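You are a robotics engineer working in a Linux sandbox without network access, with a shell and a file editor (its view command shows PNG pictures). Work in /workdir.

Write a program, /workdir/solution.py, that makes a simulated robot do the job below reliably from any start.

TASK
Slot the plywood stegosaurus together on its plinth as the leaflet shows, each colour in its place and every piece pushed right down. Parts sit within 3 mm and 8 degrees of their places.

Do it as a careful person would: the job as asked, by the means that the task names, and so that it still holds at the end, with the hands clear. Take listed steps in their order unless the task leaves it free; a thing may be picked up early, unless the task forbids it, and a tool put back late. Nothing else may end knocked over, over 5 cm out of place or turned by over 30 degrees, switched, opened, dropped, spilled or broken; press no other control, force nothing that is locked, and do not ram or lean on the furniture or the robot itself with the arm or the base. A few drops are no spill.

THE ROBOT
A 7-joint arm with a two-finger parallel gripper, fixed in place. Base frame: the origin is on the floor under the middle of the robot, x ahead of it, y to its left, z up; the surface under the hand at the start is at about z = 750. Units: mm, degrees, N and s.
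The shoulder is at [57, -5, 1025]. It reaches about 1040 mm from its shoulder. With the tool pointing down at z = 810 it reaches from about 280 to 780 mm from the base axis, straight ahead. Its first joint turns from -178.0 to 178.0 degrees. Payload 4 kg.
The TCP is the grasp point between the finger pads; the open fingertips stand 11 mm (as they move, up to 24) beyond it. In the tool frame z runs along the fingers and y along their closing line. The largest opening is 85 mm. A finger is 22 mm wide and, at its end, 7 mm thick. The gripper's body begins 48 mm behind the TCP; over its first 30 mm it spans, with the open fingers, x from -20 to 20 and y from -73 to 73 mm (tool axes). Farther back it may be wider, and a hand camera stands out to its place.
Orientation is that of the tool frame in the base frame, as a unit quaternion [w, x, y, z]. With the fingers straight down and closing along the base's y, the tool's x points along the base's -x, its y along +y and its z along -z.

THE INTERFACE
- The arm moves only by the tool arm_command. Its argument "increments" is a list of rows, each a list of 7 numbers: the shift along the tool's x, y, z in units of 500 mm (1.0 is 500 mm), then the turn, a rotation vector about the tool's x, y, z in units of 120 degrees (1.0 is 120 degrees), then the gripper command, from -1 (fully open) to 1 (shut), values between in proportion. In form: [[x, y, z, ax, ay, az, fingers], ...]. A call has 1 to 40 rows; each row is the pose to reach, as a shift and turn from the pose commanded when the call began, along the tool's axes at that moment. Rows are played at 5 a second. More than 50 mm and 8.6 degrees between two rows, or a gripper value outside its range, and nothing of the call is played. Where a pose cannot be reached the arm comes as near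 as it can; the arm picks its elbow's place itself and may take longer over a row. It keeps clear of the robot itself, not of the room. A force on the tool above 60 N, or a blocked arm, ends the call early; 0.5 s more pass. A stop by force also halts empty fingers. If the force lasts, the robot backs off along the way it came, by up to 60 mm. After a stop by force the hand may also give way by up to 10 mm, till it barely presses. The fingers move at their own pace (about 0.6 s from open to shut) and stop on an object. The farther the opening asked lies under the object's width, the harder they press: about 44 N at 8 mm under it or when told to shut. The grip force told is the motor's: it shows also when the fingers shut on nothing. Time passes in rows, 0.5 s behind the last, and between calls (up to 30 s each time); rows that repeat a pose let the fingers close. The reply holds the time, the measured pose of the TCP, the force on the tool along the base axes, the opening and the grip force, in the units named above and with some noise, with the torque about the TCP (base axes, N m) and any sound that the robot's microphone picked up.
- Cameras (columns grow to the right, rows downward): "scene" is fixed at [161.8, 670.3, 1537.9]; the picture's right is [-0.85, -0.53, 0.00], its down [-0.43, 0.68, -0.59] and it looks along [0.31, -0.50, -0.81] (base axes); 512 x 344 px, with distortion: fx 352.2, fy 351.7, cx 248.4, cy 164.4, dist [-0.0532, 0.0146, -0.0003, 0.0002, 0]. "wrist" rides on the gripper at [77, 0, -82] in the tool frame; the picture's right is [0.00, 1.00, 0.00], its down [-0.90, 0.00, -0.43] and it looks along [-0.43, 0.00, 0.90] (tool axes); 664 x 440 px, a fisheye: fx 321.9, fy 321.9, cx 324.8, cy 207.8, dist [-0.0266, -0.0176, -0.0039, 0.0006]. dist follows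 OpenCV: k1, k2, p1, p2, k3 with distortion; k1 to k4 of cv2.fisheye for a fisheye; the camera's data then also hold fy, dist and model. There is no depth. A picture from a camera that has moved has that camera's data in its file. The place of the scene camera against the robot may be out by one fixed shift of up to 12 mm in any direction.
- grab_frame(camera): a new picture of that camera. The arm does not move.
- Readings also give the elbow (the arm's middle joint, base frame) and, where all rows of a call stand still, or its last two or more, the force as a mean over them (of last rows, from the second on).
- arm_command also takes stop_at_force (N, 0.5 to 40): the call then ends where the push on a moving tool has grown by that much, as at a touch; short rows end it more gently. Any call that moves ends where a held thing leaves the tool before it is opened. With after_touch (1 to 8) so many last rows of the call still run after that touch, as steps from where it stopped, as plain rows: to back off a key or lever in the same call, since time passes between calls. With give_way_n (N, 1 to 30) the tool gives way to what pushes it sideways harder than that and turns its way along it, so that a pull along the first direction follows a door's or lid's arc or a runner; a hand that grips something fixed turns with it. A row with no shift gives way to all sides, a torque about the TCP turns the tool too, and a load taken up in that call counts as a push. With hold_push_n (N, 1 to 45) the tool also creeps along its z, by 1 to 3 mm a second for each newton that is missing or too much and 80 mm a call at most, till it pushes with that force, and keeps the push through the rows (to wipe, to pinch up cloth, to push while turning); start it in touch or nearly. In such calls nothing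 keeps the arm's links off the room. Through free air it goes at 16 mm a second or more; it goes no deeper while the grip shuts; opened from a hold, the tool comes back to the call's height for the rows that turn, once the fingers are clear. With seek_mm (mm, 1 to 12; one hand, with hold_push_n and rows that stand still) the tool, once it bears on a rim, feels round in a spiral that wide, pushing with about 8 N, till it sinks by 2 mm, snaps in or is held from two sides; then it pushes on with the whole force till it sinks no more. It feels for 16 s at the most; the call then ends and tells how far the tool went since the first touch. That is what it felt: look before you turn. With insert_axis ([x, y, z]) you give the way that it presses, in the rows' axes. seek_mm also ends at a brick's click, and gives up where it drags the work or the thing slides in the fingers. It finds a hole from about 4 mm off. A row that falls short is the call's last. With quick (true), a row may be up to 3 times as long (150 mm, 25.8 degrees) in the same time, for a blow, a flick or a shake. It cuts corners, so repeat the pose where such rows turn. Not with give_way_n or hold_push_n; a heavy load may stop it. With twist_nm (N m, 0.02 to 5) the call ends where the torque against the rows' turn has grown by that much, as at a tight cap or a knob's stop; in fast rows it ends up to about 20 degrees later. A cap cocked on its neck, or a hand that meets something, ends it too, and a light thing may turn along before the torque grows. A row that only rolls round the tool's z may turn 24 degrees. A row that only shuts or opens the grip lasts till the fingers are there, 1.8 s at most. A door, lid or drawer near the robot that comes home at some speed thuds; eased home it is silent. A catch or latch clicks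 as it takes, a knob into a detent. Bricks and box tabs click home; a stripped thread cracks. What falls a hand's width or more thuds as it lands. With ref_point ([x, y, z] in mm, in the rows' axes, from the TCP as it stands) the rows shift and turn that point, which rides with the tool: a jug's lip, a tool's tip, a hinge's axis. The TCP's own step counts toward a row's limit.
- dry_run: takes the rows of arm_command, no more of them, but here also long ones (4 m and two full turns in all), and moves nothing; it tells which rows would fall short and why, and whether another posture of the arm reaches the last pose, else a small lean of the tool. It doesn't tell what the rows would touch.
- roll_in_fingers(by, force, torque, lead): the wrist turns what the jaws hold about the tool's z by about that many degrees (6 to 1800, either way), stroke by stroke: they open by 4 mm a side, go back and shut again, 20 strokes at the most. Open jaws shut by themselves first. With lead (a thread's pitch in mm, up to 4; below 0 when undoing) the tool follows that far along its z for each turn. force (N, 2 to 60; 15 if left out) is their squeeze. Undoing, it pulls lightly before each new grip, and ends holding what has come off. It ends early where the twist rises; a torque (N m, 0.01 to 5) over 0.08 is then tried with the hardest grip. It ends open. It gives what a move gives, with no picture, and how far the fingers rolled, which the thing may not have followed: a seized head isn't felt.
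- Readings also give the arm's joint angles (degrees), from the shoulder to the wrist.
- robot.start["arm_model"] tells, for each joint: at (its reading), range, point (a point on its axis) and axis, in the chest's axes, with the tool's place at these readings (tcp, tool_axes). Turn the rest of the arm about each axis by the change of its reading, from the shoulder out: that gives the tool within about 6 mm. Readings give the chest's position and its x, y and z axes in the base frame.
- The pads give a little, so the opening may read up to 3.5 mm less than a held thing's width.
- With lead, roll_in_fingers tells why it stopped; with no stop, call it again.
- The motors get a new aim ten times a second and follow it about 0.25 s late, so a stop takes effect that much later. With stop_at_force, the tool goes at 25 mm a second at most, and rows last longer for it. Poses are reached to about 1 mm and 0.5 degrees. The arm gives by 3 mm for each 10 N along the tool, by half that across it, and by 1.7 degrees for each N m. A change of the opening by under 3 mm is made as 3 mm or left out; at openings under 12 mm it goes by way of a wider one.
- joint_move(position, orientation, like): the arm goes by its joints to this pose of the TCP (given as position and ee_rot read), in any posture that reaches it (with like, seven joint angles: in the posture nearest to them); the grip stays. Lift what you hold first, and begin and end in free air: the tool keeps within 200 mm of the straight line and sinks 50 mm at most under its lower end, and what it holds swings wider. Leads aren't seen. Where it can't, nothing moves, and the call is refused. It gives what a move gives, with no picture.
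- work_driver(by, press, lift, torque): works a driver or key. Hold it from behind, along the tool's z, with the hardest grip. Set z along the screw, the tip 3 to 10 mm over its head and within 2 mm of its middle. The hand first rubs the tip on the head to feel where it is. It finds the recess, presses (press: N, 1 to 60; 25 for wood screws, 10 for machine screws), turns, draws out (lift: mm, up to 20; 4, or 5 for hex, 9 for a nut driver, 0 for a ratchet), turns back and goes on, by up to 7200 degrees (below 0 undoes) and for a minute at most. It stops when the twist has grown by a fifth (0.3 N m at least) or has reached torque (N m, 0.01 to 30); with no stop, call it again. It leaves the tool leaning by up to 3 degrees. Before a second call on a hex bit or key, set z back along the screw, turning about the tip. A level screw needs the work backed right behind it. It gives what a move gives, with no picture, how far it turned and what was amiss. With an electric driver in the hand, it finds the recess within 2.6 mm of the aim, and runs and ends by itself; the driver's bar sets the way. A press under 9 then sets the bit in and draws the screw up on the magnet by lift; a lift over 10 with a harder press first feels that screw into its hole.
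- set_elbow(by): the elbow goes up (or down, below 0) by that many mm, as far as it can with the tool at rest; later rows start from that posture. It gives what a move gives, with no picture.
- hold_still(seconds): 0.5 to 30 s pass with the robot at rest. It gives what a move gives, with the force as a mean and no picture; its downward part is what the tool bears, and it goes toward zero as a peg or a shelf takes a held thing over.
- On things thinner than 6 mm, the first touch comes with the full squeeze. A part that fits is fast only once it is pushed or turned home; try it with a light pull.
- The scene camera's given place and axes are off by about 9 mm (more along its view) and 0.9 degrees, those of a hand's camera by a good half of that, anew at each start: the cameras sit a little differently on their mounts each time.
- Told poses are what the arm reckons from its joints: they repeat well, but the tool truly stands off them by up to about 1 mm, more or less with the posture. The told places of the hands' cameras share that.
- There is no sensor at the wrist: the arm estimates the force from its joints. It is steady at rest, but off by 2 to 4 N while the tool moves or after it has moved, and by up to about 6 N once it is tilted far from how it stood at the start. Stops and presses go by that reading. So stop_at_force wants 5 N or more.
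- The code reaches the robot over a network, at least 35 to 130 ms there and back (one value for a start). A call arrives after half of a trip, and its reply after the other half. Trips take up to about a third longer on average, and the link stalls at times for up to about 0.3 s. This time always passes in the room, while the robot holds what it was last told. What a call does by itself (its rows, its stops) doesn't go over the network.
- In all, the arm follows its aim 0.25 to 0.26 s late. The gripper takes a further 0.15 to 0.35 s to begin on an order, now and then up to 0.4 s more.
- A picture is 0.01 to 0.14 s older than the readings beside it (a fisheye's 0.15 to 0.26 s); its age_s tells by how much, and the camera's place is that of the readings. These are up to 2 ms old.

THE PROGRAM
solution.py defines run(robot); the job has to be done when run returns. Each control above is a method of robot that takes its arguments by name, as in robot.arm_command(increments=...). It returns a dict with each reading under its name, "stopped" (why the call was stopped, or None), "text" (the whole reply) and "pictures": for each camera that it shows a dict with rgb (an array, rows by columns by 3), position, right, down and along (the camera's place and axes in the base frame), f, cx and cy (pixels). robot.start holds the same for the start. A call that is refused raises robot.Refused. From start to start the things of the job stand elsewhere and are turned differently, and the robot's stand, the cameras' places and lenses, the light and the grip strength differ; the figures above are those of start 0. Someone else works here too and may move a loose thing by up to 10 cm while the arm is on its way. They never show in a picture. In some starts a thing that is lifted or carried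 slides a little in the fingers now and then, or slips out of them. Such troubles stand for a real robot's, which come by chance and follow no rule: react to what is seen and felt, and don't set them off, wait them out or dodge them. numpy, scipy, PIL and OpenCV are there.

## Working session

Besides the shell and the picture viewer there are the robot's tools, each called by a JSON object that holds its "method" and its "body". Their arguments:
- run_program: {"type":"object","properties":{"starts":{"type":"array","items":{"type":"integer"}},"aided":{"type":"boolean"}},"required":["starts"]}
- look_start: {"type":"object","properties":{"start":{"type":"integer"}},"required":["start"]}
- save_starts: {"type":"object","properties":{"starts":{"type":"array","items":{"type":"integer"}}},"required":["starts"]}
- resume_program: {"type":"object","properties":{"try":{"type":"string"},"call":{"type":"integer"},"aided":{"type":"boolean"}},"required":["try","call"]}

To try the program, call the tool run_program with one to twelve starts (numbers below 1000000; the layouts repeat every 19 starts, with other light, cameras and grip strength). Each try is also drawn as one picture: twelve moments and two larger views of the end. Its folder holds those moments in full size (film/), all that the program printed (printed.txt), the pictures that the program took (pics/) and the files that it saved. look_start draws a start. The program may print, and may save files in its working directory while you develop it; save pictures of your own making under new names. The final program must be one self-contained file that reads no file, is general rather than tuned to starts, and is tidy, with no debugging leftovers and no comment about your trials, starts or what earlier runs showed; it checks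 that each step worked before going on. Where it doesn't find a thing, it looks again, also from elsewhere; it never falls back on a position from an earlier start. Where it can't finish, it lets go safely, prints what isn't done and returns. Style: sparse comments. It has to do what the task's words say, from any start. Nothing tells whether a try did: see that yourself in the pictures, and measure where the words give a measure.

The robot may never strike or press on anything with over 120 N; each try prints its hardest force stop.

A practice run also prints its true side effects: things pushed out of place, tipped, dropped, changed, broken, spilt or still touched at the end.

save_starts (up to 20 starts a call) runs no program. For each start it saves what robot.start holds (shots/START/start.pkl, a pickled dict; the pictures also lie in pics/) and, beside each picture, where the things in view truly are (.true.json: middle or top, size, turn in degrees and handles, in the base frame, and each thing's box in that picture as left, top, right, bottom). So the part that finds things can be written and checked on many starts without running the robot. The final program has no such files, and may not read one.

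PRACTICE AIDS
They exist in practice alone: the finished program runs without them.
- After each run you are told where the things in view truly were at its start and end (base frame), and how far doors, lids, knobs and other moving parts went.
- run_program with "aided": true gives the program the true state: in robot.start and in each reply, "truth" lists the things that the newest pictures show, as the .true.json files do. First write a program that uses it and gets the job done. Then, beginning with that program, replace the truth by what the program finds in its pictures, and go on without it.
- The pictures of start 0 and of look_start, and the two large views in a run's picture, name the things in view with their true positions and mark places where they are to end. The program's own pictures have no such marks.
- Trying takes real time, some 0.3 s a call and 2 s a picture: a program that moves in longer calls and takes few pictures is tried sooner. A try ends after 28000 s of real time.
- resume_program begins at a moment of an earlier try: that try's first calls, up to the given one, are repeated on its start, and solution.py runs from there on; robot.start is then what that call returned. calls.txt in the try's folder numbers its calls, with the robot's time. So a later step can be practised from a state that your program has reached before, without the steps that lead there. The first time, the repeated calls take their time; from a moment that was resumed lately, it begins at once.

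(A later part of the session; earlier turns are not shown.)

{"method": "run_program", "body": {"starts": [152,153,154,155,156,157,158,159,160,161]}}

```text
start 152: the program ran to its end; ended at 754 s after 456 calls; force stops 0; side effects: none; picture: runs/030_start152/film.png
truly, at the start (base frame, mm): leg piece middle [480.0, 435.0, 795.0], turned 0.0 degrees; leg piece middle [480.0, 490.0, 795.0], turned 0.0 degrees; dinosaur body middle [625.0, 242.0, 785.0], turned -90.0 degrees; rib piece middle [480.0, 0.0, 787.0], turned 0.0 degrees; rib piece middle [580.0, 55.0, 791.0], turned 0.0 degrees; rib piece middle [480.0, -55.0, 791.0], turned 0.0 degrees; rib piece middle [480.0, 55.0, 787.0], turned 0.0 degrees; back plate middle [480.0, 545.0, 780.0], turned 0.0 degrees; back plate middle [580.0, 460.0, 785.0], turned -90.0 degrees; back plate middle [580.0, -20.0, 785.0], turned -90.0 degrees; back plate middle [580.0, 540.0, 780.0], turned -90.0 degrees; dinosaur head middle [385.0, 538.0, 772.0], turned -29.0 degrees; tail piece middle [475.0, 110.0, 786.0], turned 0.0 degrees; dinosaur board middle [480.0, 245.0, 760.0], turned -90.0 degrees; dinosaur plinth middle [520.0, 245.0, 768.0], turned -90.0 degrees
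truly, at the end (base frame, mm): leg piece middle [520.0, 205.0, 801.0], turned 0.0 degrees; leg piece middle [521.0, 285.0, 801.0], turned 0.0 degrees; dinosaur body middle [520.0, 233.0, 835.0], turned -90.0 degrees; rib piece middle [521.0, 306.0, 855.0], turned 0.0 degrees; rib piece middle [521.0, 266.0, 859.0], turned 0.0 degrees; rib piece middle [521.0, 226.0, 859.0], turned 0.0 degrees; rib piece middle [521.0, 186.0, 855.0], turned -1.0 degrees; back plate middle [520.0, 186.0, 884.0], turned -91.0 degrees; back plate middle [521.0, 266.0, 897.0], turned -90.0 degrees; back plate middle [521.0, 226.0, 897.0], turned -90.0 degrees; back plate middle [521.0, 306.0, 884.0], turned -90.0 degrees; dinosaur head middle [521.0, 392.0, 844.0], turned -90.0 degrees; tail piece middle [520.0, 115.0, 850.0], turned 0.0 degrees; dinosaur board middle [480.0, 245.0, 760.0], turned -90.0 degrees; dinosaur plinth middle [520.0, 245.0, 768.0], turned -90.0 degrees
all pieces are seated

start 153: the program ran to its end; ended at 766 s after 469 calls; force stops 0; side effects: none; picture: runs/030_start153/film.png
truly, at the start (base frame, mm): leg piece middle [580.0, 385.0, 795.0], turned 0.0 degrees; leg piece middle [580.0, 440.0, 795.0], turned 0.0 degrees; dinosaur body middle [725.0, 192.0, 785.0], turned -90.0 degrees; rib piece middle [580.0, -50.0, 787.0], turned 0.0 degrees; rib piece middle [680.0, 5.0, 791.0], turned 0.0 degrees; rib piece middle [580.0, -105.0, 791.0], turned 0.0 degrees; rib piece middle [580.0, 5.0, 787.0], turned 0.0 degrees; back plate middle [580.0, 495.0, 780.0], turned 0.0 degrees; back plate middle [680.0, 410.0, 785.0], turned -90.0 degrees; back plate middle [680.0, -70.0, 785.0], turned -90.0 degrees; back plate middle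 [680.0, 490.0, 780.0], turned -90.0 degrees; dinosaur head middle [699.0, 289.0, 772.0], turned 96.0 degrees; tail piece middle [575.0, 60.0, 786.0], turned 0.0 degrees
truly, at the end (base frame, mm): leg piece middle [620.0, 155.0, 801.0], turned 0.0 degrees; leg piece middle [621.0, 235.0, 801.0], turned 0.0 degrees; dinosaur body middle [620.0, 182.0, 835.0], turned -90.0 degrees; rib piece middle [621.0, 255.0, 855.0], turned 0.0 degrees; rib piece middle [621.0, 215.0, 859.0], turned 0.0 degrees; rib piece middle [621.0, 175.0, 859.0], turned 0.0 degrees; rib piece middle [620.0, 135.0, 855.0], turned 0.0 degrees; back plate middle [620.0, 136.0, 884.0], turned 90.0 degrees; back plate middle [621.0, 215.0, 897.0], turned -90.0 degrees; back plate middle [621.0, 175.0, 897.0], turned -91.0 degrees; back plate middle [621.0, 255.0, 884.0], turned -90.0 degrees; dinosaur head middle [621.0, 340.0, 845.0], turned -90.0 degrees; tail piece middle [619.0, 64.0, 850.0], turned 0.0 degrees; dinosaur board middle [580.0, 195.0, 760.0], turned -90.0 degrees; dinosaur plinth middle [620.0, 195.0, 768.0], turned -90.0 degrees
all pieces are seated

start 154: the program ran to its end; ended at 945 s after 558 calls; force stops 0; side effects: none; picture: runs/030_start154/film.png
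truly, at the start (base frame, mm): leg piece middle [580.0, 385.0, 795.0], turned 0.0 degrees; leg piece middle [580.0, 440.0, 795.0], turned 0.0 degrees; dinosaur body middle [725.0, 192.0, 785.0], turned -90.0 degrees; rib piece middle [580.0, -50.0, 787.0], turned 0.0 degrees; rib piece middle [680.0, 5.0, 791.0], turned 0.0 degrees; rib piece middle [580.0, -105.0, 791.0], turned 0.0 degrees; rib piece middle [580.0, 5.0, 787.0], turned 0.0 degrees; back plate middle [580.0, 495.0, 780.0], turned 0.0 degrees; back plate middle [680.0, 410.0, 785.0], turned -90.0 degrees; back plate middle [680.0, -70.0, 785.0], turned -90.0 degrees; back plate middle [680.0, 490.0, 780.0], turned -90.0 degrees; dinosaur head middle [488.0, 445.0, 772.0], turned -66.0 degrees; tail piece middle [575.0, 60.0, 786.0], turned 0.0 degrees; dinosaur board middle [580.0, 195.0, 760.0], turned -90.0 degrees; dinosaur plinth middle [620.0, 195.0, 768.0], turned -90.0 degrees
truly, at the end (base frame, mm): leg piece middle [620.0, 155.0, 801.0], turned 0.0 degrees; leg piece middle [621.0, 235.0, 801.0], turned 0.0 degrees; dinosaur body middle [620.0, 182.0, 835.0], turned -90.0 degrees; rib piece middle [621.0, 255.0, 855.0], turned 0.0 degrees; rib piece middle [621.0, 215.0, 859.0], turned 0.0 degrees; rib piece middle [621.0, 175.0, 859.0], turned 0.0 degrees; rib piece middle [620.0, 135.0, 855.0], turned -1.0 degrees; back plate middle [620.0, 135.0, 884.0], turned -90.0 degrees; back plate middle [621.0, 215.0, 897.0], turned -91.0 degrees; back plate middle [621.0, 175.0, 897.0], turned -90.0 degrees; back plate middle [621.0, 255.0, 884.0], turned -90.0 degrees; dinosaur head middle [622.0, 341.0, 844.0], turned -90.0 degrees; tail piece middle [619.0, 64.0, 850.0], turned 0.0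 degrees; dinosaur board middle [580.0, 195.0, 760.0], turned -90.0 degrees; dinosaur plinth middle [620.0, 195.0, 768.0], turned -90.0 degrees
back pink plate: stopped on the way: stopped in row 6: the held thing left the tool; the commanded pose is now the measured one
all pieces are seated

start 155: the program ran to its end; ended at 733 s after 440 calls; force stops 0; side effects: none; picture: runs/030_start155/film.png
truly, at the start (base frame, mm): leg piece middle [480.0, 435.0, 795.0], turned 0.0 degrees; leg piece middle [480.0, 490.0, 795.0], turned 0.0 degrees; dinosaur body middle [625.0, 242.0, 785.0], turned -90.0 degrees; rib piece middle [480.0, 0.0, 787.0], turned 0.0 degrees; rib piece middle [580.0, 55.0, 791.0], turned 0.0 degrees; rib piece middle [480.0, -55.0, 791.0], turned 0.0 degrees; rib piece middle [480.0, 55.0, 787.0], turned 0.0 degrees; back plate middle [480.0, 545.0, 780.0], turned 0.0 degrees; back plate middle [580.0, 460.0, 785.0], turned -90.0 degrees; back plate middle [580.0, -20.0, 785.0], turned -90.0 degrees; back plate middle [580.0, 540.0, 780.0], turned -90.0 degrees; dinosaur head middle [403.0, 508.0, 772.0], turned 17.0 degrees; tail piece middle [475.0, 110.0, 786.0], turned 0.0 degrees; dinosaur plinth middle [520.0, 245.0, 768.0], turned -90.0 degrees; dinosaur board middle [480.0, 245.0, 760.0], turned -90.0 degrees
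truly, at the end (base frame, mm): leg piece middle [521.0, 205.0, 801.0], turned 0.0 degrees; leg piece middle [521.0, 285.0, 801.0], turned 0.0 degrees; dinosaur body middle [521.0, 232.0, 835.0], turned -90.0 degrees; rib piece middle [521.0, 305.0, 855.0], turned 1.0 degrees; rib piece middle [521.0, 265.0, 859.0], turned 0.0 degrees; rib piece middle [521.0, 225.0, 859.0], turned 0.0 degrees; rib piece middle [521.0, 185.0, 855.0], turned 0.0 degrees; back plate middle [521.0, 185.0, 884.0], turned -90.0 degrees; back plate middle [521.0, 265.0, 897.0], turned -90.0 degrees; back plate middle [521.0, 225.0, 897.0], turned -90.0 degrees; back plate middle [521.0, 305.0, 884.0], turned -90.0 degrees; dinosaur head middle [522.0, 391.0, 844.0], turned -90.0 degrees; tail piece middle [520.0, 114.0, 850.0], turned 0.0 degrees; dinosaur board middle [480.0, 245.0, 760.0], turned -90.0 degrees; dinosaur plinth middle [520.0, 245.0, 768.0], turned -90.0 degrees; dinosaur leaflet middle [786.0, 219.0, 883.0], turned -94.0 degrees
all pieces are seated

start 156: the program ran to its end; ended at 858 s after 510 calls; force stops 0; side effects: none; picture: runs/030_start156/film.png
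truly, at the start (base frame, mm): leg piece middle [530.0, 435.0, 795.0], turned 0.0 degrees; leg piece middle [530.0, 490.0, 795.0], turned 0.0 degrees; dinosaur body middle [675.0, 242.0, 785.0], turned -90.0 degrees; rib piece middle [530.0, 0.0, 787.0], turned 0.0 degrees; rib piece middle [630.0, 55.0, 791.0], turned 0.0 degrees; rib piece middle [530.0, -55.0, 791.0], turned 0.0 degrees; rib piece middle [530.0, 55.0, 787.0], turned 0.0 degrees; back plate middle [530.0, 545.0, 780.0], turned 0.0 degrees; back plate middle [630.0, 460.0, 785.0], turned -90.0 degrees; back plate middle [630.0, -20.0, 785.0], turned -90.0 degrees; back plate middle [630.0, 540.0, 780.0], turned -90.0 degrees; dinosaur head middle [727.0, 195.0, 757.0], turned 71.0 degrees; tail piece middle [525.0, 110.0, 786.0], turned 0.0 degrees
truly, at the end (base frame, mm): leg piece middle [570.0, 205.0, 801.0], turned 0.0 degrees; leg piece middle [570.0, 285.0, 801.0], turned 0.0 degrees; dinosaur body middle [570.0, 232.0, 835.0], turned -90.0 degrees; rib piece middle [571.0, 305.0, 855.0], turned 0.0 degrees; rib piece middle [571.0, 266.0, 859.0], turned 0.0 degrees; rib piece middle [571.0, 226.0, 859.0], turned 0.0 degrees; rib piece middle [570.0, 186.0, 855.0], turned 0.0 degrees; back plate middle [570.0, 186.0, 884.0], turned 90.0 degrees; back plate middle [571.0, 266.0, 897.0], turned -90.0 degrees; back plate middle [570.0, 226.0, 897.0], turned -90.0 degrees; back plate middle [571.0, 305.0, 884.0], turned -90.0 degrees; dinosaur head middle [571.0, 391.0, 845.0], turned -90.0 degrees; tail piece middle [570.0, 115.0, 850.0], turned 0.0 degrees; dinosaur board middle [530.0, 245.0, 760.0], turned -90.0 degrees; dinosaur plinth middle [570.0, 245.0, 768.0], turned -90.0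 degrees
all pieces are seated

start 157: the program ran to its end; ended at 947 s after 546 calls; force stops 0; side effects: none; picture: runs/030_start157/film.png
truly, at the start (base frame, mm): leg piece middle [530.0, 435.0, 795.0], turned 0.0 degrees; leg piece middle [530.0, 490.0, 795.0], turned 0.0 degrees; dinosaur body middle [675.0, 242.0, 785.0], turned -90.0 degrees; rib piece middle [530.0, 0.0, 787.0], turned 0.0 degrees; rib piece middle [630.0, 55.0, 791.0], turned 0.0 degrees; rib piece middle [530.0, -55.0, 791.0], turned 0.0 degrees; rib piece middle [530.0, 55.0, 787.0], turned 0.0 degrees; back plate middle [530.0, 545.0, 780.0], turned 0.0 degrees; back plate middle [630.0, 460.0, 785.0], turned -90.0 degrees; back plate middle [630.0, -20.0, 785.0], turned -90.0 degrees; back plate middle [630.0, 540.0, 780.0], turned -90.0 degrees; dinosaur head middle [443.0, 103.0, 772.0], turned -77.0 degrees; tail piece middle [525.0, 110.0, 786.0], turned 0.0 degrees; dinosaur board middle [530.0, 245.0, 760.0], turned -90.0 degrees; dinosaur plinth middle [570.0, 245.0, 768.0], turned -90.0 degrees
truly, at the end (base frame, mm): leg piece middle [570.0, 205.0, 801.0], turned 0.0 degrees; leg piece middle [570.0, 286.0, 801.0], turned 0.0 degrees; dinosaur body middle [570.0, 233.0, 835.0], turned -90.0 degrees; rib piece middle [570.0, 306.0, 855.0], turned 0.0 degrees; rib piece middle [570.0, 266.0, 859.0], turned 0.0 degrees; rib piece middle [570.0, 226.0, 859.0], turned 0.0 degrees; rib piece middle [570.0, 186.0, 855.0], turned 0.0 degrees; back plate middle [570.0, 185.0, 884.0], turned 90.0 degrees; back plate middle [570.0, 266.0, 897.0], turned -90.0 degrees; back plate middle [570.0, 226.0, 897.0], turned 90.0 degrees; back plate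 middle [571.0, 306.0, 884.0], turned -90.0 degrees; dinosaur head middle [570.0, 391.0, 845.0], turned -90.0 degrees; tail piece middle [570.0, 114.0, 850.0], turned 0.0 degrees; dinosaur board middle [530.0, 245.0, 760.0], turned -90.0 degrees; dinosaur plinth middle [570.0, 245.0, 768.0], turned -90.0 degrees
back blue plate: stopped on the way: stopped in row 9: the held thing left the tool; the commanded pose is now the measured one
all pieces are seated

start 158: the program ran to its end; ended at 857 s after 509 calls; force stops 0; side effects: none; picture: runs/030_start158/film.png
truly, at the start (base frame, mm): leg piece middle [530.0, 485.0, 795.0], turned 0.0 degrees; leg piece middle [530.0, 540.0, 795.0], turned 0.0 degrees; dinosaur body middle [675.0, 292.0, 785.0], turned -90.0 degrees; rib piece middle [530.0, 50.0, 787.0], turned 0.0 degrees; rib piece middle [630.0, 105.0, 791.0], turned 0.0 degrees; rib piece middle [530.0, -5.0, 791.0], turned 0.0 degrees; rib piece middle [530.0, 105.0, 787.0], turned 0.0 degrees; back plate middle [530.0, 595.0, 780.0], turned 0.0 degrees; back plate middle [630.0, 510.0, 785.0], turned -90.0 degrees; back plate middle [630.0, 30.0, 785.0], turned -90.0 degrees; back plate middle [630.0, 590.0, 780.0], turned -90.0 degrees; dinosaur head middle [476.0, 225.0, 772.0], turned 96.0 degrees; tail piece middle [525.0, 160.0, 786.0], turned 0.0 degrees; dinosaur board middle [530.0, 295.0, 760.0], turned -90.0 degrees; dinosaur plinth middle [570.0, 295.0, 768.0], turned -90.0 degrees
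truly, at the end (base frame, mm): leg piece middle [571.0, 255.0, 801.0], turned 0.0 degrees; leg piece middle [571.0, 336.0, 801.0], turned 0.0 degrees; dinosaur body middle [571.0, 283.0, 835.0], turned -90.0 degrees; rib piece middle [571.0, 356.0, 855.0], turned 0.0 degrees; rib piece middle [571.0, 315.0, 859.0], turned 0.0 degrees; rib piece middle [571.0, 275.0, 859.0], turned 0.0 degrees; rib piece middle [571.0, 236.0, 855.0], turned 0.0 degrees; back plate middle [571.0, 235.0, 884.0], turned 90.0 degrees; back plate middle [571.0, 315.0, 897.0], turned -90.0 degrees; back plate middle [571.0, 275.0, 897.0], turned -90.0 degrees; back plate middle [571.0, 355.0, 884.0], turned -90.0 degrees; dinosaur head middle [570.0, 442.0, 844.0], turned -90.0 degrees; tail piece middle [571.0, 165.0, 850.0], turned 0.0 degrees; dinosaur board middle [530.0, 295.0, 760.0], turned -90.0 degrees; dinosaur plinth middle [570.0, 296.0, 768.0], turned -90.0 degrees
all pieces are seated

start 159: the program ran to its end; ended at 796 s after 488 calls; force stops 0; side effects: none; picture: runs/030_start159/film.png
truly, at the start (base frame, mm): leg piece middle [530.0, 485.0, 795.0], turned 0.0 degrees; leg piece middle [530.0, 540.0, 795.0], turned 0.0 degrees; dinosaur body middle [675.0, 292.0, 785.0], turned -90.0 degrees; rib piece middle [530.0, 50.0, 787.0], turned 0.0 degrees; rib piece middle [630.0, 105.0, 791.0], turned 0.0 degrees; rib piece middle [530.0, -5.0, 791.0], turned 0.0 degrees; rib piece middle [530.0, 105.0, 787.0], turned 0.0 degrees; back plate middle [530.0, 595.0, 780.0], turned 0.0 degrees; back plate middle [630.0, 510.0, 785.0], turned -90.0 degrees; back plate middle [630.0, 30.0, 785.0], turned -90.0 degrees; back plate middle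 [630.0, 590.0, 780.0], turned -90.0 degrees; dinosaur head middle [484.0, 221.0, 772.0], turned 72.0 degrees; tail piece middle [525.0, 160.0, 786.0], turned 0.0 degrees
truly, at the end (base frame, mm): leg piece middle [570.0, 255.0, 801.0], turned 0.0 degrees; leg piece middle [570.0, 335.0, 801.0], turned 0.0 degrees; dinosaur body middle [570.0, 282.0, 835.0], turned -90.0 degrees; rib piece middle [571.0, 355.0, 855.0], turned 0.0 degrees; rib piece middle [570.0, 315.0, 859.0], turned 0.0 degrees; rib piece middle [570.0, 275.0, 859.0], turned 0.0 degrees; rib piece middle [570.0, 235.0, 855.0], turned 0.0 degrees; back plate middle [570.0, 235.0, 884.0], turned 90.0 degrees; back plate middle [570.0, 315.0, 897.0], turned -90.0 degrees; back plate middle [570.0, 275.0, 897.0], turned -90.0 degrees; back plate middle [570.0, 355.0, 884.0], turned -90.0 degrees; dinosaur head middle [571.0, 440.0, 845.0], turned -90.0 degrees; tail piece middle [569.0, 164.0, 850.0], turned 0.0 degrees; dinosaur board middle [530.0, 295.0, 760.0], turned -90.0 degrees; dinosaur plinth middle [570.0, 295.0, 768.0], turned -90.0 degrees; dinosaur leaflet middle [834.0, 325.0, 883.0], turned -92.0 degrees
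all pieces are seated

start 160: the program ran to its end; ended at 1027 s after 600 calls; force stops 0; side effects: none; picture: runs/030_start160/film.png
truly, at the start (base frame, mm): leg piece middle [530.0, 435.0, 795.0], turned 0.0 degrees; leg piece middle [530.0, 490.0, 795.0], turned 0.0 degrees; dinosaur body middle [675.0, 242.0, 785.0], turned -90.0 degrees; rib piece middle [530.0, 0.0, 787.0], turned 0.0 degrees; rib piece middle [630.0, 55.0, 791.0], turned 0.0 degrees; rib piece middle [530.0, -55.0, 791.0], turned 0.0 degrees; rib piece middle [530.0, 55.0, 787.0], turned 0.0 degrees; back plate middle [530.0, 545.0, 780.0], turned 0.0 degrees; back plate middle [630.0, 460.0, 785.0], turned -90.0 degrees; back plate middle [630.0, -20.0, 785.0], turned -90.0 degrees; back plate middle [630.0, 540.0, 780.0], turned -90.0 degrees; dinosaur head middle [447.0, 408.0, 772.0], turned -124.0 degrees; tail piece middle [525.0, 110.0, 786.0], turned 0.0 degrees; dinosaur plinth middle [570.0, 245.0, 768.0], turned -90.0 degrees; dinosaur board middle [530.0, 245.0, 760.0], turned -90.0 degrees
truly, at the end (base frame, mm): leg piece middle [570.0, 205.0, 801.0], turned 0.0 degrees; leg piece middle [571.0, 285.0, 801.0], turned 0.0 degrees; dinosaur body middle [570.0, 232.0, 835.0], turned -90.0 degrees; rib piece middle [571.0, 305.0, 855.0], turned 0.0 degrees; rib piece middle [571.0, 266.0, 859.0], turned -1.0 degrees; rib piece middle [571.0, 225.0, 859.0], turned -1.0 degrees; rib piece middle [570.0, 186.0, 855.0], turned -1.0 degrees; back plate middle [571.0, 186.0, 884.0], turned 89.0 degrees; back plate middle [571.0, 265.0, 897.0], turned -90.0 degrees; back plate middle [571.0, 225.0, 897.0], turned -90.0 degrees; back plate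 middle [571.0, 305.0, 884.0], turned -90.0 degrees; dinosaur head middle [572.0, 391.0, 845.0], turned -90.0 degrees; tail piece middle [569.0, 115.0, 850.0], turned 0.0 degrees; dinosaur board middle [530.0, 245.0, 760.0], turned -90.0 degrees; dinosaur plinth middle [570.0, 245.0, 768.0], turned -90.0 degrees
front legs: stopped on the way: stopped in row 5: the held thing left the tool; the commanded pose is now the measured one
front pink plate: stopped on the way: stopped in row 10: the held thing left the tool; the commanded pose is now the measured one
all pieces are seated

start 161: the program ran to its end; ended at 784 s after 470 calls; force stops 0; side effects: none; picture: runs/030_start161/film.png
truly, at the start (base frame, mm): leg piece middle [530.0, 435.0, 795.0], turned 0.0 degrees; leg piece middle [530.0, 490.0, 795.0], turned 0.0 degrees; dinosaur body middle [675.0, 242.0, 785.0], turned -90.0 degrees; rib piece middle [530.0, 0.0, 787.0], turned 0.0 degrees; rib piece middle [630.0, 55.0, 791.0], turned 0.0 degrees; rib piece middle [530.0, -55.0, 791.0], turned 0.0 degrees; rib piece middle [530.0, 55.0, 787.0], turned 0.0 degrees; back plate middle [530.0, 545.0, 780.0], turned 0.0 degrees; back plate middle [630.0, 460.0, 785.0], turned -90.0 degrees; back plate middle [630.0, -20.0, 785.0], turned -90.0 degrees; back plate middle [630.0, 540.0, 780.0], turned -90.0 degrees; dinosaur head middle [475.0, 151.0, 772.0], turned 85.0 degrees; tail piece middle [525.0, 110.0, 786.0], turned 0.0 degrees; dinosaur board middle [530.0, 245.0, 760.0], turned -90.0 degrees; dinosaur plinth middle [570.0, 245.0, 768.0], turned -90.0 degrees
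truly, at the end (base frame, mm): leg piece middle [570.0, 205.0, 801.0], turned 0.0 degrees; leg piece middle [571.0, 285.0, 801.0], turned 0.0 degrees; dinosaur body middle [571.0, 232.0, 835.0], turned -90.0 degrees; rib piece middle [571.0, 305.0, 855.0], turned 0.0 degrees; rib piece middle [571.0, 265.0, 859.0], turned -1.0 degrees; rib piece middle [571.0, 225.0, 859.0], turned -1.0 degrees; rib piece middle [571.0, 185.0, 855.0], turned -1.0 degrees; back plate middle [570.0, 185.0, 884.0], turned 89.0 degrees; back plate middle [571.0, 265.0, 897.0], turned -91.0 degrees; back plate middle [571.0, 225.0, 897.0], turned -90.0 degrees; back plate middle [571.0, 305.0, 884.0], turned -90.0 degrees; dinosaur head middle [572.0, 390.0, 845.0], turned -90.0 degrees; tail piece middle [570.0, 114.0, 850.0], turned 0.0 degrees; dinosaur board middle [530.0, 245.0, 760.0], turned -90.0 degrees; dinosaur plinth middle [570.0, 245.0, 768.0], turned -90.0 degrees
all pieces are seated
```

View /workdir/runs/030_start160/film.png

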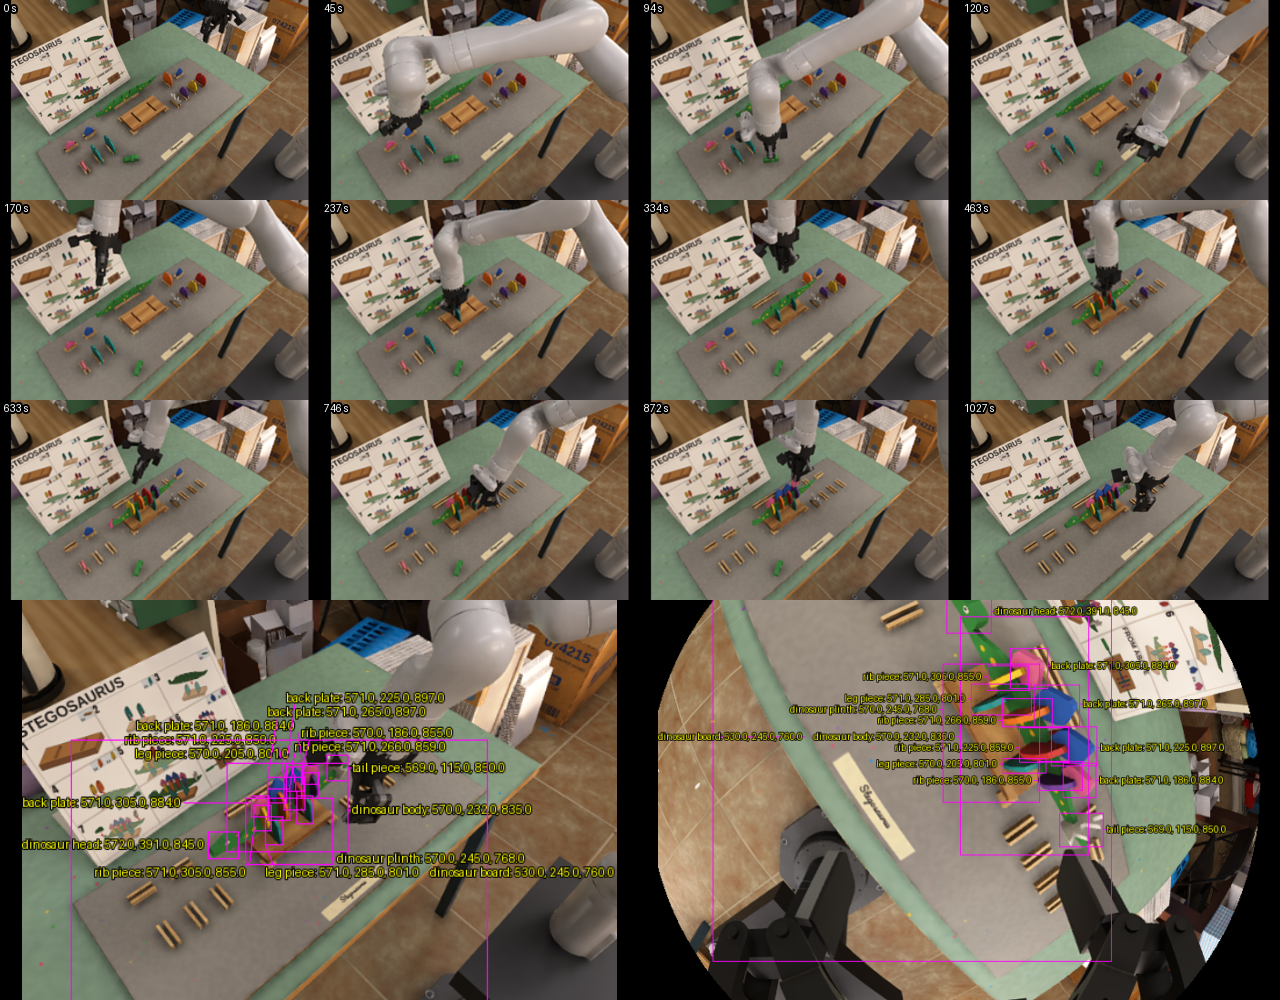

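{"method": "run_program", "body": {"starts": [162,163,164,165,166,167,168,169,170]}}

```text
start 162: the program ran to its end; ended at 712 s after 447 calls; force stops 0; side effects: none; picture: runs/031_start162/film.png
truly, at the start (base frame, mm): leg piece middle [530.0, 435.0, 795.0], turned 0.0 degrees; leg piece middle [530.0, 490.0, 795.0], turned 0.0 degrees; dinosaur body middle [675.0, 242.0, 785.0], turned -90.0 degrees; rib piece middle [530.0, 0.0, 787.0], turned 0.0 degrees; rib piece middle [630.0, 55.0, 791.0], turned 0.0 degrees; rib piece middle [530.0, -55.0, 791.0], turned 0.0 degrees; rib piece middle [530.0, 55.0, 787.0], turned 0.0 degrees; back plate middle [530.0, 545.0, 780.0], turned 0.0 degrees; back plate middle [630.0, 460.0, 785.0], turned -90.0 degrees; back plate middle [630.0, -20.0, 785.0], turned -90.0 degrees; back plate middle [630.0, 540.0, 780.0], turned -90.0 degrees; dinosaur head middle [441.0, 303.0, 772.0], turned -16.0 degrees; tail piece middle [525.0, 110.0, 786.0], turned 0.0 degrees; dinosaur board middle [530.0, 245.0, 760.0], turned -90.0 degrees; dinosaur plinth middle [570.0, 245.0, 768.0], turned -90.0 degrees
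truly, at the end (base frame, mm): leg piece middle [570.0, 205.0, 801.0], turned 0.0 degrees; leg piece middle [571.0, 285.0, 801.0], turned 0.0 degrees; dinosaur body middle [570.0, 232.0, 835.0], turned -91.0 degrees; rib piece middle [571.0, 305.0, 855.0], turned -1.0 degrees; rib piece middle [571.0, 265.0, 859.0], turned -1.0 degrees; rib piece middle [571.0, 225.0, 859.0], turned -1.0 degrees; rib piece middle [570.0, 185.0, 855.0], turned -1.0 degrees; back plate middle [570.0, 185.0, 884.0], turned 90.0 degrees; back plate middle [571.0, 266.0, 897.0], turned -91.0 degrees; back plate middle [571.0, 226.0, 897.0], turned -91.0 degrees; back plate middle [571.0, 305.0, 884.0], turned -91.0 degrees; dinosaur head middle [572.0, 390.0, 845.0], turned -90.0 degrees; tail piece middle [569.0, 114.0, 850.0], turned 0.0 degrees; dinosaur board middle [530.0, 245.0, 760.0], turned -90.0 degrees; dinosaur plinth middle [570.0, 245.0, 768.0], turned -90.0 degrees
all pieces are seated

start 163: the program ran to its end; ended at 943 s after 554 calls; force stops 0; side effects: none; picture: runs/031_start163/film.png
truly, at the start (base frame, mm): leg piece middle [580.0, 335.0, 795.0], turned 0.0 degrees; leg piece middle [580.0, 390.0, 795.0], turned 0.0 degrees; dinosaur body middle [725.0, 142.0, 785.0], turned -90.0 degrees; rib piece middle [580.0, -100.0, 787.0], turned 0.0 degrees; rib piece middle [680.0, -45.0, 791.0], turned 0.0 degrees; rib piece middle [580.0, -155.0, 791.0], turned 0.0 degrees; rib piece middle [580.0, -45.0, 787.0], turned 0.0 degrees; back plate middle [580.0, 445.0, 780.0], turned 0.0 degrees; back plate middle [680.0, 360.0, 785.0], turned -90.0 degrees; back plate middle [680.0, -120.0, 785.0], turned -90.0 degrees; back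 plate middle [680.0, 440.0, 780.0], turned -90.0 degrees; dinosaur head middle [573.0, 308.0, 772.0], turned 176.0 degrees; tail piece middle [575.0, 10.0, 786.0], turned 0.0 degrees
truly, at the end (base frame, mm): leg piece middle [621.0, 106.0, 801.0], turned 0.0 degrees; leg piece middle [621.0, 185.0, 801.0], turned 0.0 degrees; dinosaur body middle [621.0, 133.0, 835.0], turned -90.0 degrees; rib piece middle [621.0, 206.0, 855.0], turned 0.0 degrees; rib piece middle [621.0, 166.0, 859.0], turned 0.0 degrees; rib piece middle [621.0, 126.0, 859.0], turned 0.0 degrees; rib piece middle [621.0, 86.0, 855.0], turned 1.0 degrees; back plate middle [621.0, 86.0, 884.0], turned -90.0 degrees; back plate middle [621.0, 166.0, 897.0], turned -90.0 degrees; back plate middle [621.0, 126.0, 897.0], turned -90.0 degrees; back plate middle [621.0, 206.0, 884.0], turned -90.0 degrees; dinosaur head middle [620.0, 291.0, 845.0], turned -90.0 degrees; tail piece middle [621.0, 15.0, 850.0], turned 0.0 degrees; dinosaur board middle [580.0, 145.0, 760.0], turned -90.0 degrees; dinosaur plinth middle [620.0, 145.0, 768.0], turned -90.0 degrees
front legs: stopped on the way: stopped in row 8: the held thing left the tool; the commanded pose is now the measured one
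all pieces are seated

start 164: the program ran to its end; ended at 699 s after 436 calls; force stops 0; side effects: none; picture: runs/031_start164/film.png
truly, at the start (base frame, mm): leg piece middle [530.0, 535.0, 795.0], turned 0.0 degrees; leg piece middle [530.0, 590.0, 795.0], turned 0.0 degrees; dinosaur body middle [675.0, 342.0, 785.0], turned -90.0 degrees; rib piece middle [530.0, 100.0, 787.0], turned 0.0 degrees; rib piece middle [630.0, 155.0, 791.0], turned 0.0 degrees; rib piece middle [530.0, 45.0, 791.0], turned 0.0 degrees; rib piece middle [530.0, 155.0, 787.0], turned 0.0 degrees; back plate middle [530.0, 645.0, 780.0], turned 0.0 degrees; back plate middle [630.0, 560.0, 785.0], turned -90.0 degrees; back plate middle [630.0, 80.0, 785.0], turned -90.0 degrees; back plate middle [630.0, 640.0, 780.0], turned -90.0 degrees; dinosaur head middle [426.0, 414.0, 772.0], turned 39.0 degrees; tail piece middle [525.0, 210.0, 786.0], turned 0.0 degrees; dinosaur board middle [530.0, 345.0, 760.0], turned -90.0 degrees; dinosaur plinth middle [570.0, 345.0, 768.0], turned -90.0 degrees
truly, at the end (base frame, mm): leg piece middle [570.0, 305.0, 801.0], turned 0.0 degrees; leg piece middle [570.0, 385.0, 801.0], turned 0.0 degrees; dinosaur body middle [570.0, 332.0, 835.0], turned -90.0 degrees; rib piece middle [570.0, 405.0, 855.0], turned 0.0 degrees; rib piece middle [570.0, 365.0, 859.0], turned 0.0 degrees; rib piece middle [570.0, 325.0, 859.0], turned -1.0 degrees; rib piece middle [570.0, 285.0, 855.0], turned 0.0 degrees; back plate middle [570.0, 286.0, 884.0], turned 90.0 degrees; back plate middle [570.0, 366.0, 897.0], turned -90.0 degrees; back plate middle [570.0, 325.0, 897.0], turned -90.0 degrees; back plate middle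 [570.0, 405.0, 884.0], turned -90.0 degrees; dinosaur head middle [570.0, 491.0, 844.0], turned -90.0 degrees; tail piece middle [570.0, 214.0, 850.0], turned 0.0 degrees; dinosaur board middle [530.0, 345.0, 760.0], turned -90.0 degrees; dinosaur plinth middle [570.0, 345.0, 768.0], turned -90.0 degrees
all pieces are seated

start 165: the program ran to its end; ended at 752 s after 466 calls; force stops 0; side effects: none; picture: runs/031_start165/film.png
truly, at the start (base frame, mm): leg piece middle [530.0, 335.0, 795.0], turned 0.0 degrees; leg piece middle [530.0, 390.0, 795.0], turned 0.0 degrees; dinosaur body middle [675.0, 142.0, 785.0], turned -90.0 degrees; rib piece middle [530.0, -100.0, 787.0], turned 0.0 degrees; rib piece middle [630.0, -45.0, 791.0], turned 0.0 degrees; rib piece middle [530.0, -155.0, 791.0], turned 0.0 degrees; rib piece middle [530.0, -45.0, 787.0], turned 0.0 degrees; back plate middle [530.0, 445.0, 780.0], turned 0.0 degrees; back plate middle [630.0, 360.0, 785.0], turned -90.0 degrees; back plate middle [630.0, -120.0, 785.0], turned -90.0 degrees; back plate middle [630.0, 440.0, 780.0], turned -90.0 degrees; dinosaur head middle [592.0, 310.0, 772.0], turned -179.0 degrees; tail piece middle [525.0, 10.0, 786.0], turned 0.0 degrees; dinosaur plinth middle [570.0, 145.0, 768.0], turned -90.0 degrees; dinosaur board middle [530.0, 145.0, 760.0], turned -90.0 degrees; dinosaur leaflet middle [848.0, 128.0, 883.0], turned -81.0 degrees
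truly, at the end (base frame, mm): leg piece middle [569.0, 105.0, 801.0], turned 0.0 degrees; leg piece middle [570.0, 186.0, 801.0], turned 0.0 degrees; dinosaur body middle [570.0, 133.0, 835.0], turned -90.0 degrees; rib piece middle [570.0, 206.0, 855.0], turned 0.0 degrees; rib piece middle [570.0, 166.0, 859.0], turned 0.0 degrees; rib piece middle [570.0, 126.0, 859.0], turned 0.0 degrees; rib piece middle [569.0, 86.0, 855.0], turned 0.0 degrees; back plate middle [569.0, 86.0, 884.0], turned 90.0 degrees; back plate middle [570.0, 165.0, 897.0], turned -90.0 degrees; back plate middle [570.0, 125.0, 897.0], turned -90.0 degrees; back plate middle [570.0, 205.0, 884.0], turned -90.0 degrees; dinosaur head middle [570.0, 291.0, 845.0], turned -90.0 degrees; tail piece middle [569.0, 15.0, 850.0], turned 0.0 degrees; dinosaur board middle [530.0, 145.0, 760.0], turned -90.0 degrees; dinosaur plinth middle [570.0, 145.0, 768.0], turned -90.0 degrees
all pieces are seated

start 166: the program ran to its end; ended at 748 s after 458 calls; force stops 0; side effects: none; picture: runs/031_start166/film.png
truly, at the start (base frame, mm): leg piece middle [530.0, 335.0, 795.0], turned 0.0 degrees; leg piece middle [530.0, 390.0, 795.0], turned 0.0 degrees; dinosaur body middle [675.0, 142.0, 785.0], turned -90.0 degrees; rib piece middle [530.0, -100.0, 787.0], turned 0.0 degrees; rib piece middle [630.0, -45.0, 791.0], turned 0.0 degrees; rib piece middle [530.0, -155.0, 791.0], turned 0.0 degrees; rib piece middle [530.0, -45.0, 787.0], turned 0.0 degrees; back plate middle [530.0, 445.0, 780.0], turned 0.0 degrees; back plate middle [630.0, 360.0, 785.0], turned -90.0 degrees; back plate middle [630.0, -120.0, 785.0], turned -90.0 degrees; back plate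 middle [630.0, 440.0, 780.0], turned -90.0 degrees; dinosaur head middle [460.0, 80.0, 772.0], turned -85.0 degrees; tail piece middle [525.0, 10.0, 786.0], turned 0.0 degrees; dinosaur board middle [530.0, 145.0, 760.0], turned -90.0 degrees; dinosaur plinth middle [570.0, 145.0, 768.0], turned -90.0 degrees
truly, at the end (base frame, mm): leg piece middle [570.0, 105.0, 801.0], turned 0.0 degrees; leg piece middle [570.0, 185.0, 801.0], turned 0.0 degrees; dinosaur body middle [570.0, 132.0, 835.0], turned -90.0 degrees; rib piece middle [570.0, 205.0, 855.0], turned 0.0 degrees; rib piece middle [570.0, 165.0, 859.0], turned 0.0 degrees; rib piece middle [570.0, 125.0, 859.0], turned 0.0 degrees; rib piece middle [570.0, 85.0, 855.0], turned 0.0 degrees; back plate middle [570.0, 85.0, 884.0], turned 90.0 degrees; back plate middle [570.0, 165.0, 897.0], turned -90.0 degrees; back plate middle [570.0, 125.0, 897.0], turned -90.0 degrees; back plate middle [570.0, 205.0, 884.0], turned -90.0 degrees; dinosaur head middle [570.0, 291.0, 845.0], turned -89.0 degrees; tail piece middle [570.0, 14.0, 850.0], turned 0.0 degrees; dinosaur board middle [530.0, 145.0, 760.0], turned -90.0 degrees; dinosaur plinth middle [570.0, 145.0, 768.0], turned -90.0 degrees
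all pieces are seated

start 167: the program ran to its end; ended at 1015 s after 606 calls; force stops 0; side effects: none; picture: runs/031_start167/film.png
truly, at the start (base frame, mm): leg piece middle [580.0, 435.0, 795.0], turned 0.0 degrees; leg piece middle [580.0, 490.0, 795.0], turned 0.0 degrees; dinosaur body middle [725.0, 242.0, 785.0], turned -90.0 degrees; rib piece middle [580.0, 0.0, 787.0], turned 0.0 degrees; rib piece middle [680.0, 55.0, 791.0], turned 0.0 degrees; rib piece middle [580.0, -55.0, 791.0], turned 0.0 degrees; rib piece middle [580.0, 55.0, 787.0], turned 0.0 degrees; back plate middle [580.0, 545.0, 780.0], turned 0.0 degrees; back plate middle [680.0, 460.0, 785.0], turned -90.0 degrees; back plate middle [680.0, -20.0, 785.0], turned -90.0 degrees; back plate middle [680.0, 540.0, 780.0], turned -90.0 degrees; dinosaur head middle [492.0, 413.0, 772.0], turned 7.0 degrees; tail piece middle [575.0, 110.0, 786.0], turned 0.0 degrees; dinosaur board middle [580.0, 245.0, 760.0], turned -90.0 degrees; dinosaur plinth middle [620.0, 245.0, 768.0], turned -90.0 degrees
truly, at the end (base frame, mm): leg piece middle [621.0, 205.0, 801.0], turned 0.0 degrees; leg piece middle [620.0, 285.0, 801.0], turned 0.0 degrees; dinosaur body middle [620.0, 232.0, 835.0], turned -90.0 degrees; rib piece middle [620.0, 305.0, 855.0], turned 0.0 degrees; rib piece middle [621.0, 265.0, 859.0], turned 0.0 degrees; rib piece middle [621.0, 225.0, 859.0], turned 0.0 degrees; rib piece middle [621.0, 185.0, 855.0], turned 0.0 degrees; back plate middle [621.0, 186.0, 884.0], turned 90.0 degrees; back plate middle [620.0, 266.0, 897.0], turned -90.0 degrees; back plate middle [621.0, 225.0, 897.0], turned -90.0 degrees; back plate middle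 [620.0, 305.0, 884.0], turned -90.0 degrees; dinosaur head middle [620.0, 391.0, 844.0], turned -90.0 degrees; tail piece middle [620.0, 114.0, 850.0], turned 0.0 degrees; dinosaur board middle [580.0, 245.0, 760.0], turned -90.0 degrees; dinosaur plinth middle [620.0, 245.0, 768.0], turned -90.0 degrees; dinosaur leaflet middle [870.0, 271.0, 883.0], turned -91.0 degrees
head: stopped on the way: stopped in row 7: the held thing left the tool; the commanded pose is now the measured one
all pieces are seated

start 168: the program ran to its end; ended at 725 s after 451 calls; force stops 0; side effects: none; picture: runs/031_start168/film.png
truly, at the start (base frame, mm): leg piece middle [580.0, 335.0, 795.0], turned 0.0 degrees; leg piece middle [580.0, 390.0, 795.0], turned 0.0 degrees; dinosaur body middle [725.0, 142.0, 785.0], turned -90.0 degrees; rib piece middle [580.0, -100.0, 787.0], turned 0.0 degrees; rib piece middle [680.0, -45.0, 791.0], turned 0.0 degrees; rib piece middle [580.0, -155.0, 791.0], turned 0.0 degrees; rib piece middle [580.0, -45.0, 787.0], turned 0.0 degrees; back plate middle [580.0, 445.0, 780.0], turned 0.0 degrees; back plate middle [680.0, 360.0, 785.0], turned -90.0 degrees; back plate middle [680.0, -120.0, 785.0], turned -90.0 degrees; back plate middle [680.0, 440.0, 780.0], turned -90.0 degrees; dinosaur head middle [492.0, 229.0, 772.0], turned -114.0 degrees; tail piece middle [575.0, 10.0, 786.0], turned 0.0 degrees
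truly, at the end (base frame, mm): leg piece middle [621.0, 105.0, 801.0], turned 0.0 degrees; leg piece middle [621.0, 185.0, 801.0], turned 0.0 degrees; dinosaur body middle [621.0, 132.0, 835.0], turned -90.0 degrees; rib piece middle [621.0, 205.0, 855.0], turned 0.0 degrees; rib piece middle [621.0, 165.0, 859.0], turned 0.0 degrees; rib piece middle [621.0, 125.0, 859.0], turned 0.0 degrees; rib piece middle [621.0, 85.0, 855.0], turned 0.0 degrees; back plate middle [621.0, 85.0, 884.0], turned 90.0 degrees; back plate middle [621.0, 165.0, 897.0], turned -90.0 degrees; back plate middle [621.0, 125.0, 897.0], turned -90.0 degrees; back plate middle [621.0, 205.0, 884.0], turned -90.0 degrees; dinosaur head middle [621.0, 291.0, 844.0], turned -90.0 degrees; tail piece middle [621.0, 14.0, 850.0], turned 0.0 degrees; dinosaur board middle [580.0, 145.0, 760.0], turned -90.0 degrees; dinosaur plinth middle [620.0, 145.0, 768.0], turned -90.0 degrees
all pieces are seated

start 169: the program ran to its end; ended at 785 s after 477 calls; force stops 0; side effects: none; picture: runs/031_start169/film.png
truly, at the start (base frame, mm): leg piece middle [580.0, 385.0, 795.0], turned 0.0 degrees; leg piece middle [580.0, 440.0, 795.0], turned 0.0 degrees; dinosaur body middle [725.0, 192.0, 785.0], turned -90.0 degrees; rib piece middle [580.0, -50.0, 787.0], turned 0.0 degrees; rib piece middle [680.0, 5.0, 791.0], turned 0.0 degrees; rib piece middle [580.0, -105.0, 791.0], turned 0.0 degrees; rib piece middle [580.0, 5.0, 787.0], turned 0.0 degrees; back plate middle [580.0, 495.0, 780.0], turned 0.0 degrees; back plate middle [680.0, 410.0, 785.0], turned -90.0 degrees; back plate middle [680.0, -70.0, 785.0], turned -90.0 degrees; back plate middle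 [680.0, 490.0, 780.0], turned -90.0 degrees; dinosaur head middle [653.0, 314.0, 772.0], turned -19.0 degrees; tail piece middle [575.0, 60.0, 786.0], turned 0.0 degrees
truly, at the end (base frame, mm): leg piece middle [620.0, 155.0, 801.0], turned 0.0 degrees; leg piece middle [620.0, 235.0, 801.0], turned 0.0 degrees; dinosaur body middle [620.0, 182.0, 835.0], turned -90.0 degrees; rib piece middle [620.0, 256.0, 855.0], turned 0.0 degrees; rib piece middle [620.0, 216.0, 859.0], turned 0.0 degrees; rib piece middle [620.0, 176.0, 859.0], turned 0.0 degrees; rib piece middle [620.0, 136.0, 855.0], turned -1.0 degrees; back plate middle [620.0, 136.0, 884.0], turned 90.0 degrees; back plate middle [620.0, 216.0, 897.0], turned -90.0 degrees; back plate middle [620.0, 176.0, 897.0], turned -90.0 degrees; back plate middle [620.0, 256.0, 884.0], turned -90.0 degrees; dinosaur head middle [620.0, 342.0, 844.0], turned -90.0 degrees; tail piece middle [620.0, 65.0, 850.0], turned 0.0 degrees; dinosaur board middle [580.0, 195.0, 760.0], turned -90.0 degrees; dinosaur plinth middle [620.0, 195.0, 768.0], turned -90.0 degrees
all pieces are seated

start 170: the program ran to its end; ended at 739 s after 443 calls; force stops 0; side effects: none; picture: runs/031_start170/film.png
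truly, at the start (base frame, mm): leg piece middle [530.0, 335.0, 795.0], turned 0.0 degrees; leg piece middle [530.0, 390.0, 795.0], turned 0.0 degrees; dinosaur body middle [675.0, 142.0, 785.0], turned -90.0 degrees; rib piece middle [530.0, -100.0, 787.0], turned 0.0 degrees; rib piece middle [630.0, -45.0, 791.0], turned 0.0 degrees; rib piece middle [530.0, -155.0, 791.0], turned 0.0 degrees; rib piece middle [530.0, -45.0, 787.0], turned 0.0 degrees; back plate middle [530.0, 445.0, 780.0], turned 0.0 degrees; back plate middle [630.0, 360.0, 785.0], turned -90.0 degrees; back plate middle [630.0, -120.0, 785.0], turned -90.0 degrees; back plate middle [630.0, 440.0, 780.0], turned -90.0 degrees; dinosaur head middle [447.0, 65.0, 772.0], turned -107.0 degrees; tail piece middle [525.0, 10.0, 786.0], turned 0.0 degrees
truly, at the end (base frame, mm): leg piece middle [570.0, 105.0, 801.0], turned 0.0 degrees; leg piece middle [570.0, 185.0, 801.0], turned 0.0 degrees; dinosaur body middle [570.0, 132.0, 835.0], turned -90.0 degrees; rib piece middle [570.0, 205.0, 855.0], turned 0.0 degrees; rib piece middle [570.0, 165.0, 859.0], turned 0.0 degrees; rib piece middle [570.0, 125.0, 859.0], turned 0.0 degrees; rib piece middle [570.0, 85.0, 855.0], turned -1.0 degrees; back plate middle [569.0, 85.0, 884.0], turned -91.0 degrees; back plate middle [570.0, 165.0, 897.0], turned -90.0 degrees; back plate middle [570.0, 125.0, 897.0], turned -90.0 degrees; back plate middle [570.0, 205.0, 884.0], turned -90.0 degrees; dinosaur head middle [570.0, 291.0, 844.0], turned -90.0 degrees; tail piece middle [569.0, 14.0, 850.0], turned 0.0 degrees; dinosaur board middle [530.0, 145.0, 760.0], turned -90.0 degrees; dinosaur plinth middle [570.0, 145.0, 768.0], turned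 -90.0 degrees
all pieces are seated
```

```bash
cd /workdir; cmp solution.py old/sol_030.py && echo same; grep -nE "open\(|pickle|truth|[^.]log\(|show\(|import " solution.py; grep -nE "^\s*#" solution.py | grep -v -- "-----"; cat runs/03[01]_start*/printed.txt | sort | uniq -c | cut -c1-110
```

```text
same
2:from contextlib import suppress
3:from itertools import chain, islice, product
5:import cv2
6:import numpy as np
7:from scipy import ndimage
8:from scipy.spatial.transform import Rotation
269:# hue, its tolerance, least and most saturation, once the board is made grey
465:                # blur makes a whole outline look a little wider or narrower, which says nothing of the pose
650:                # white stands out from the board only where it is lit from above
1048:        # from the snout's side the camera sees little of the body
1156:        # chance keeps a push that stuck from being chosen over and over
1191:# where to aim, along and across a piece, at each go; the plinth's slots and the head's have no lead-in across
1201:# the camera's place from the plinth and its height, then the hand's yaw and lean
1239:    # -- getting about
1284:    # -- finding things
1362:    # -- handling
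1438:                # the joints are loose, so swing the body back in line with the plinth
1494:    # -- the steps
1575:        # the body's neck may come to stand over the loose head
     19 all pieces are seated
      1 back blue plate: stopped on the way: stopped in row 9: the held thing left the tool; the commanded pos
      1 back pink plate: stopped on the way: stopped in row 6: the held thing left the tool; the commanded pos
      1 front legs: stopped on the way: stopped in row 5: the held thing left the tool; the commanded pose is 
      1 front legs: stopped on the way: stopped in row 8: the held thing left the tool; the commanded pose is 
      1 front pink plate: stopped on the way: stopped in row 10: the held thing left the tool; the commanded p
      1 head: stopped on the way: stopped in row 7: the held thing left the tool; the commanded pose is now th
```

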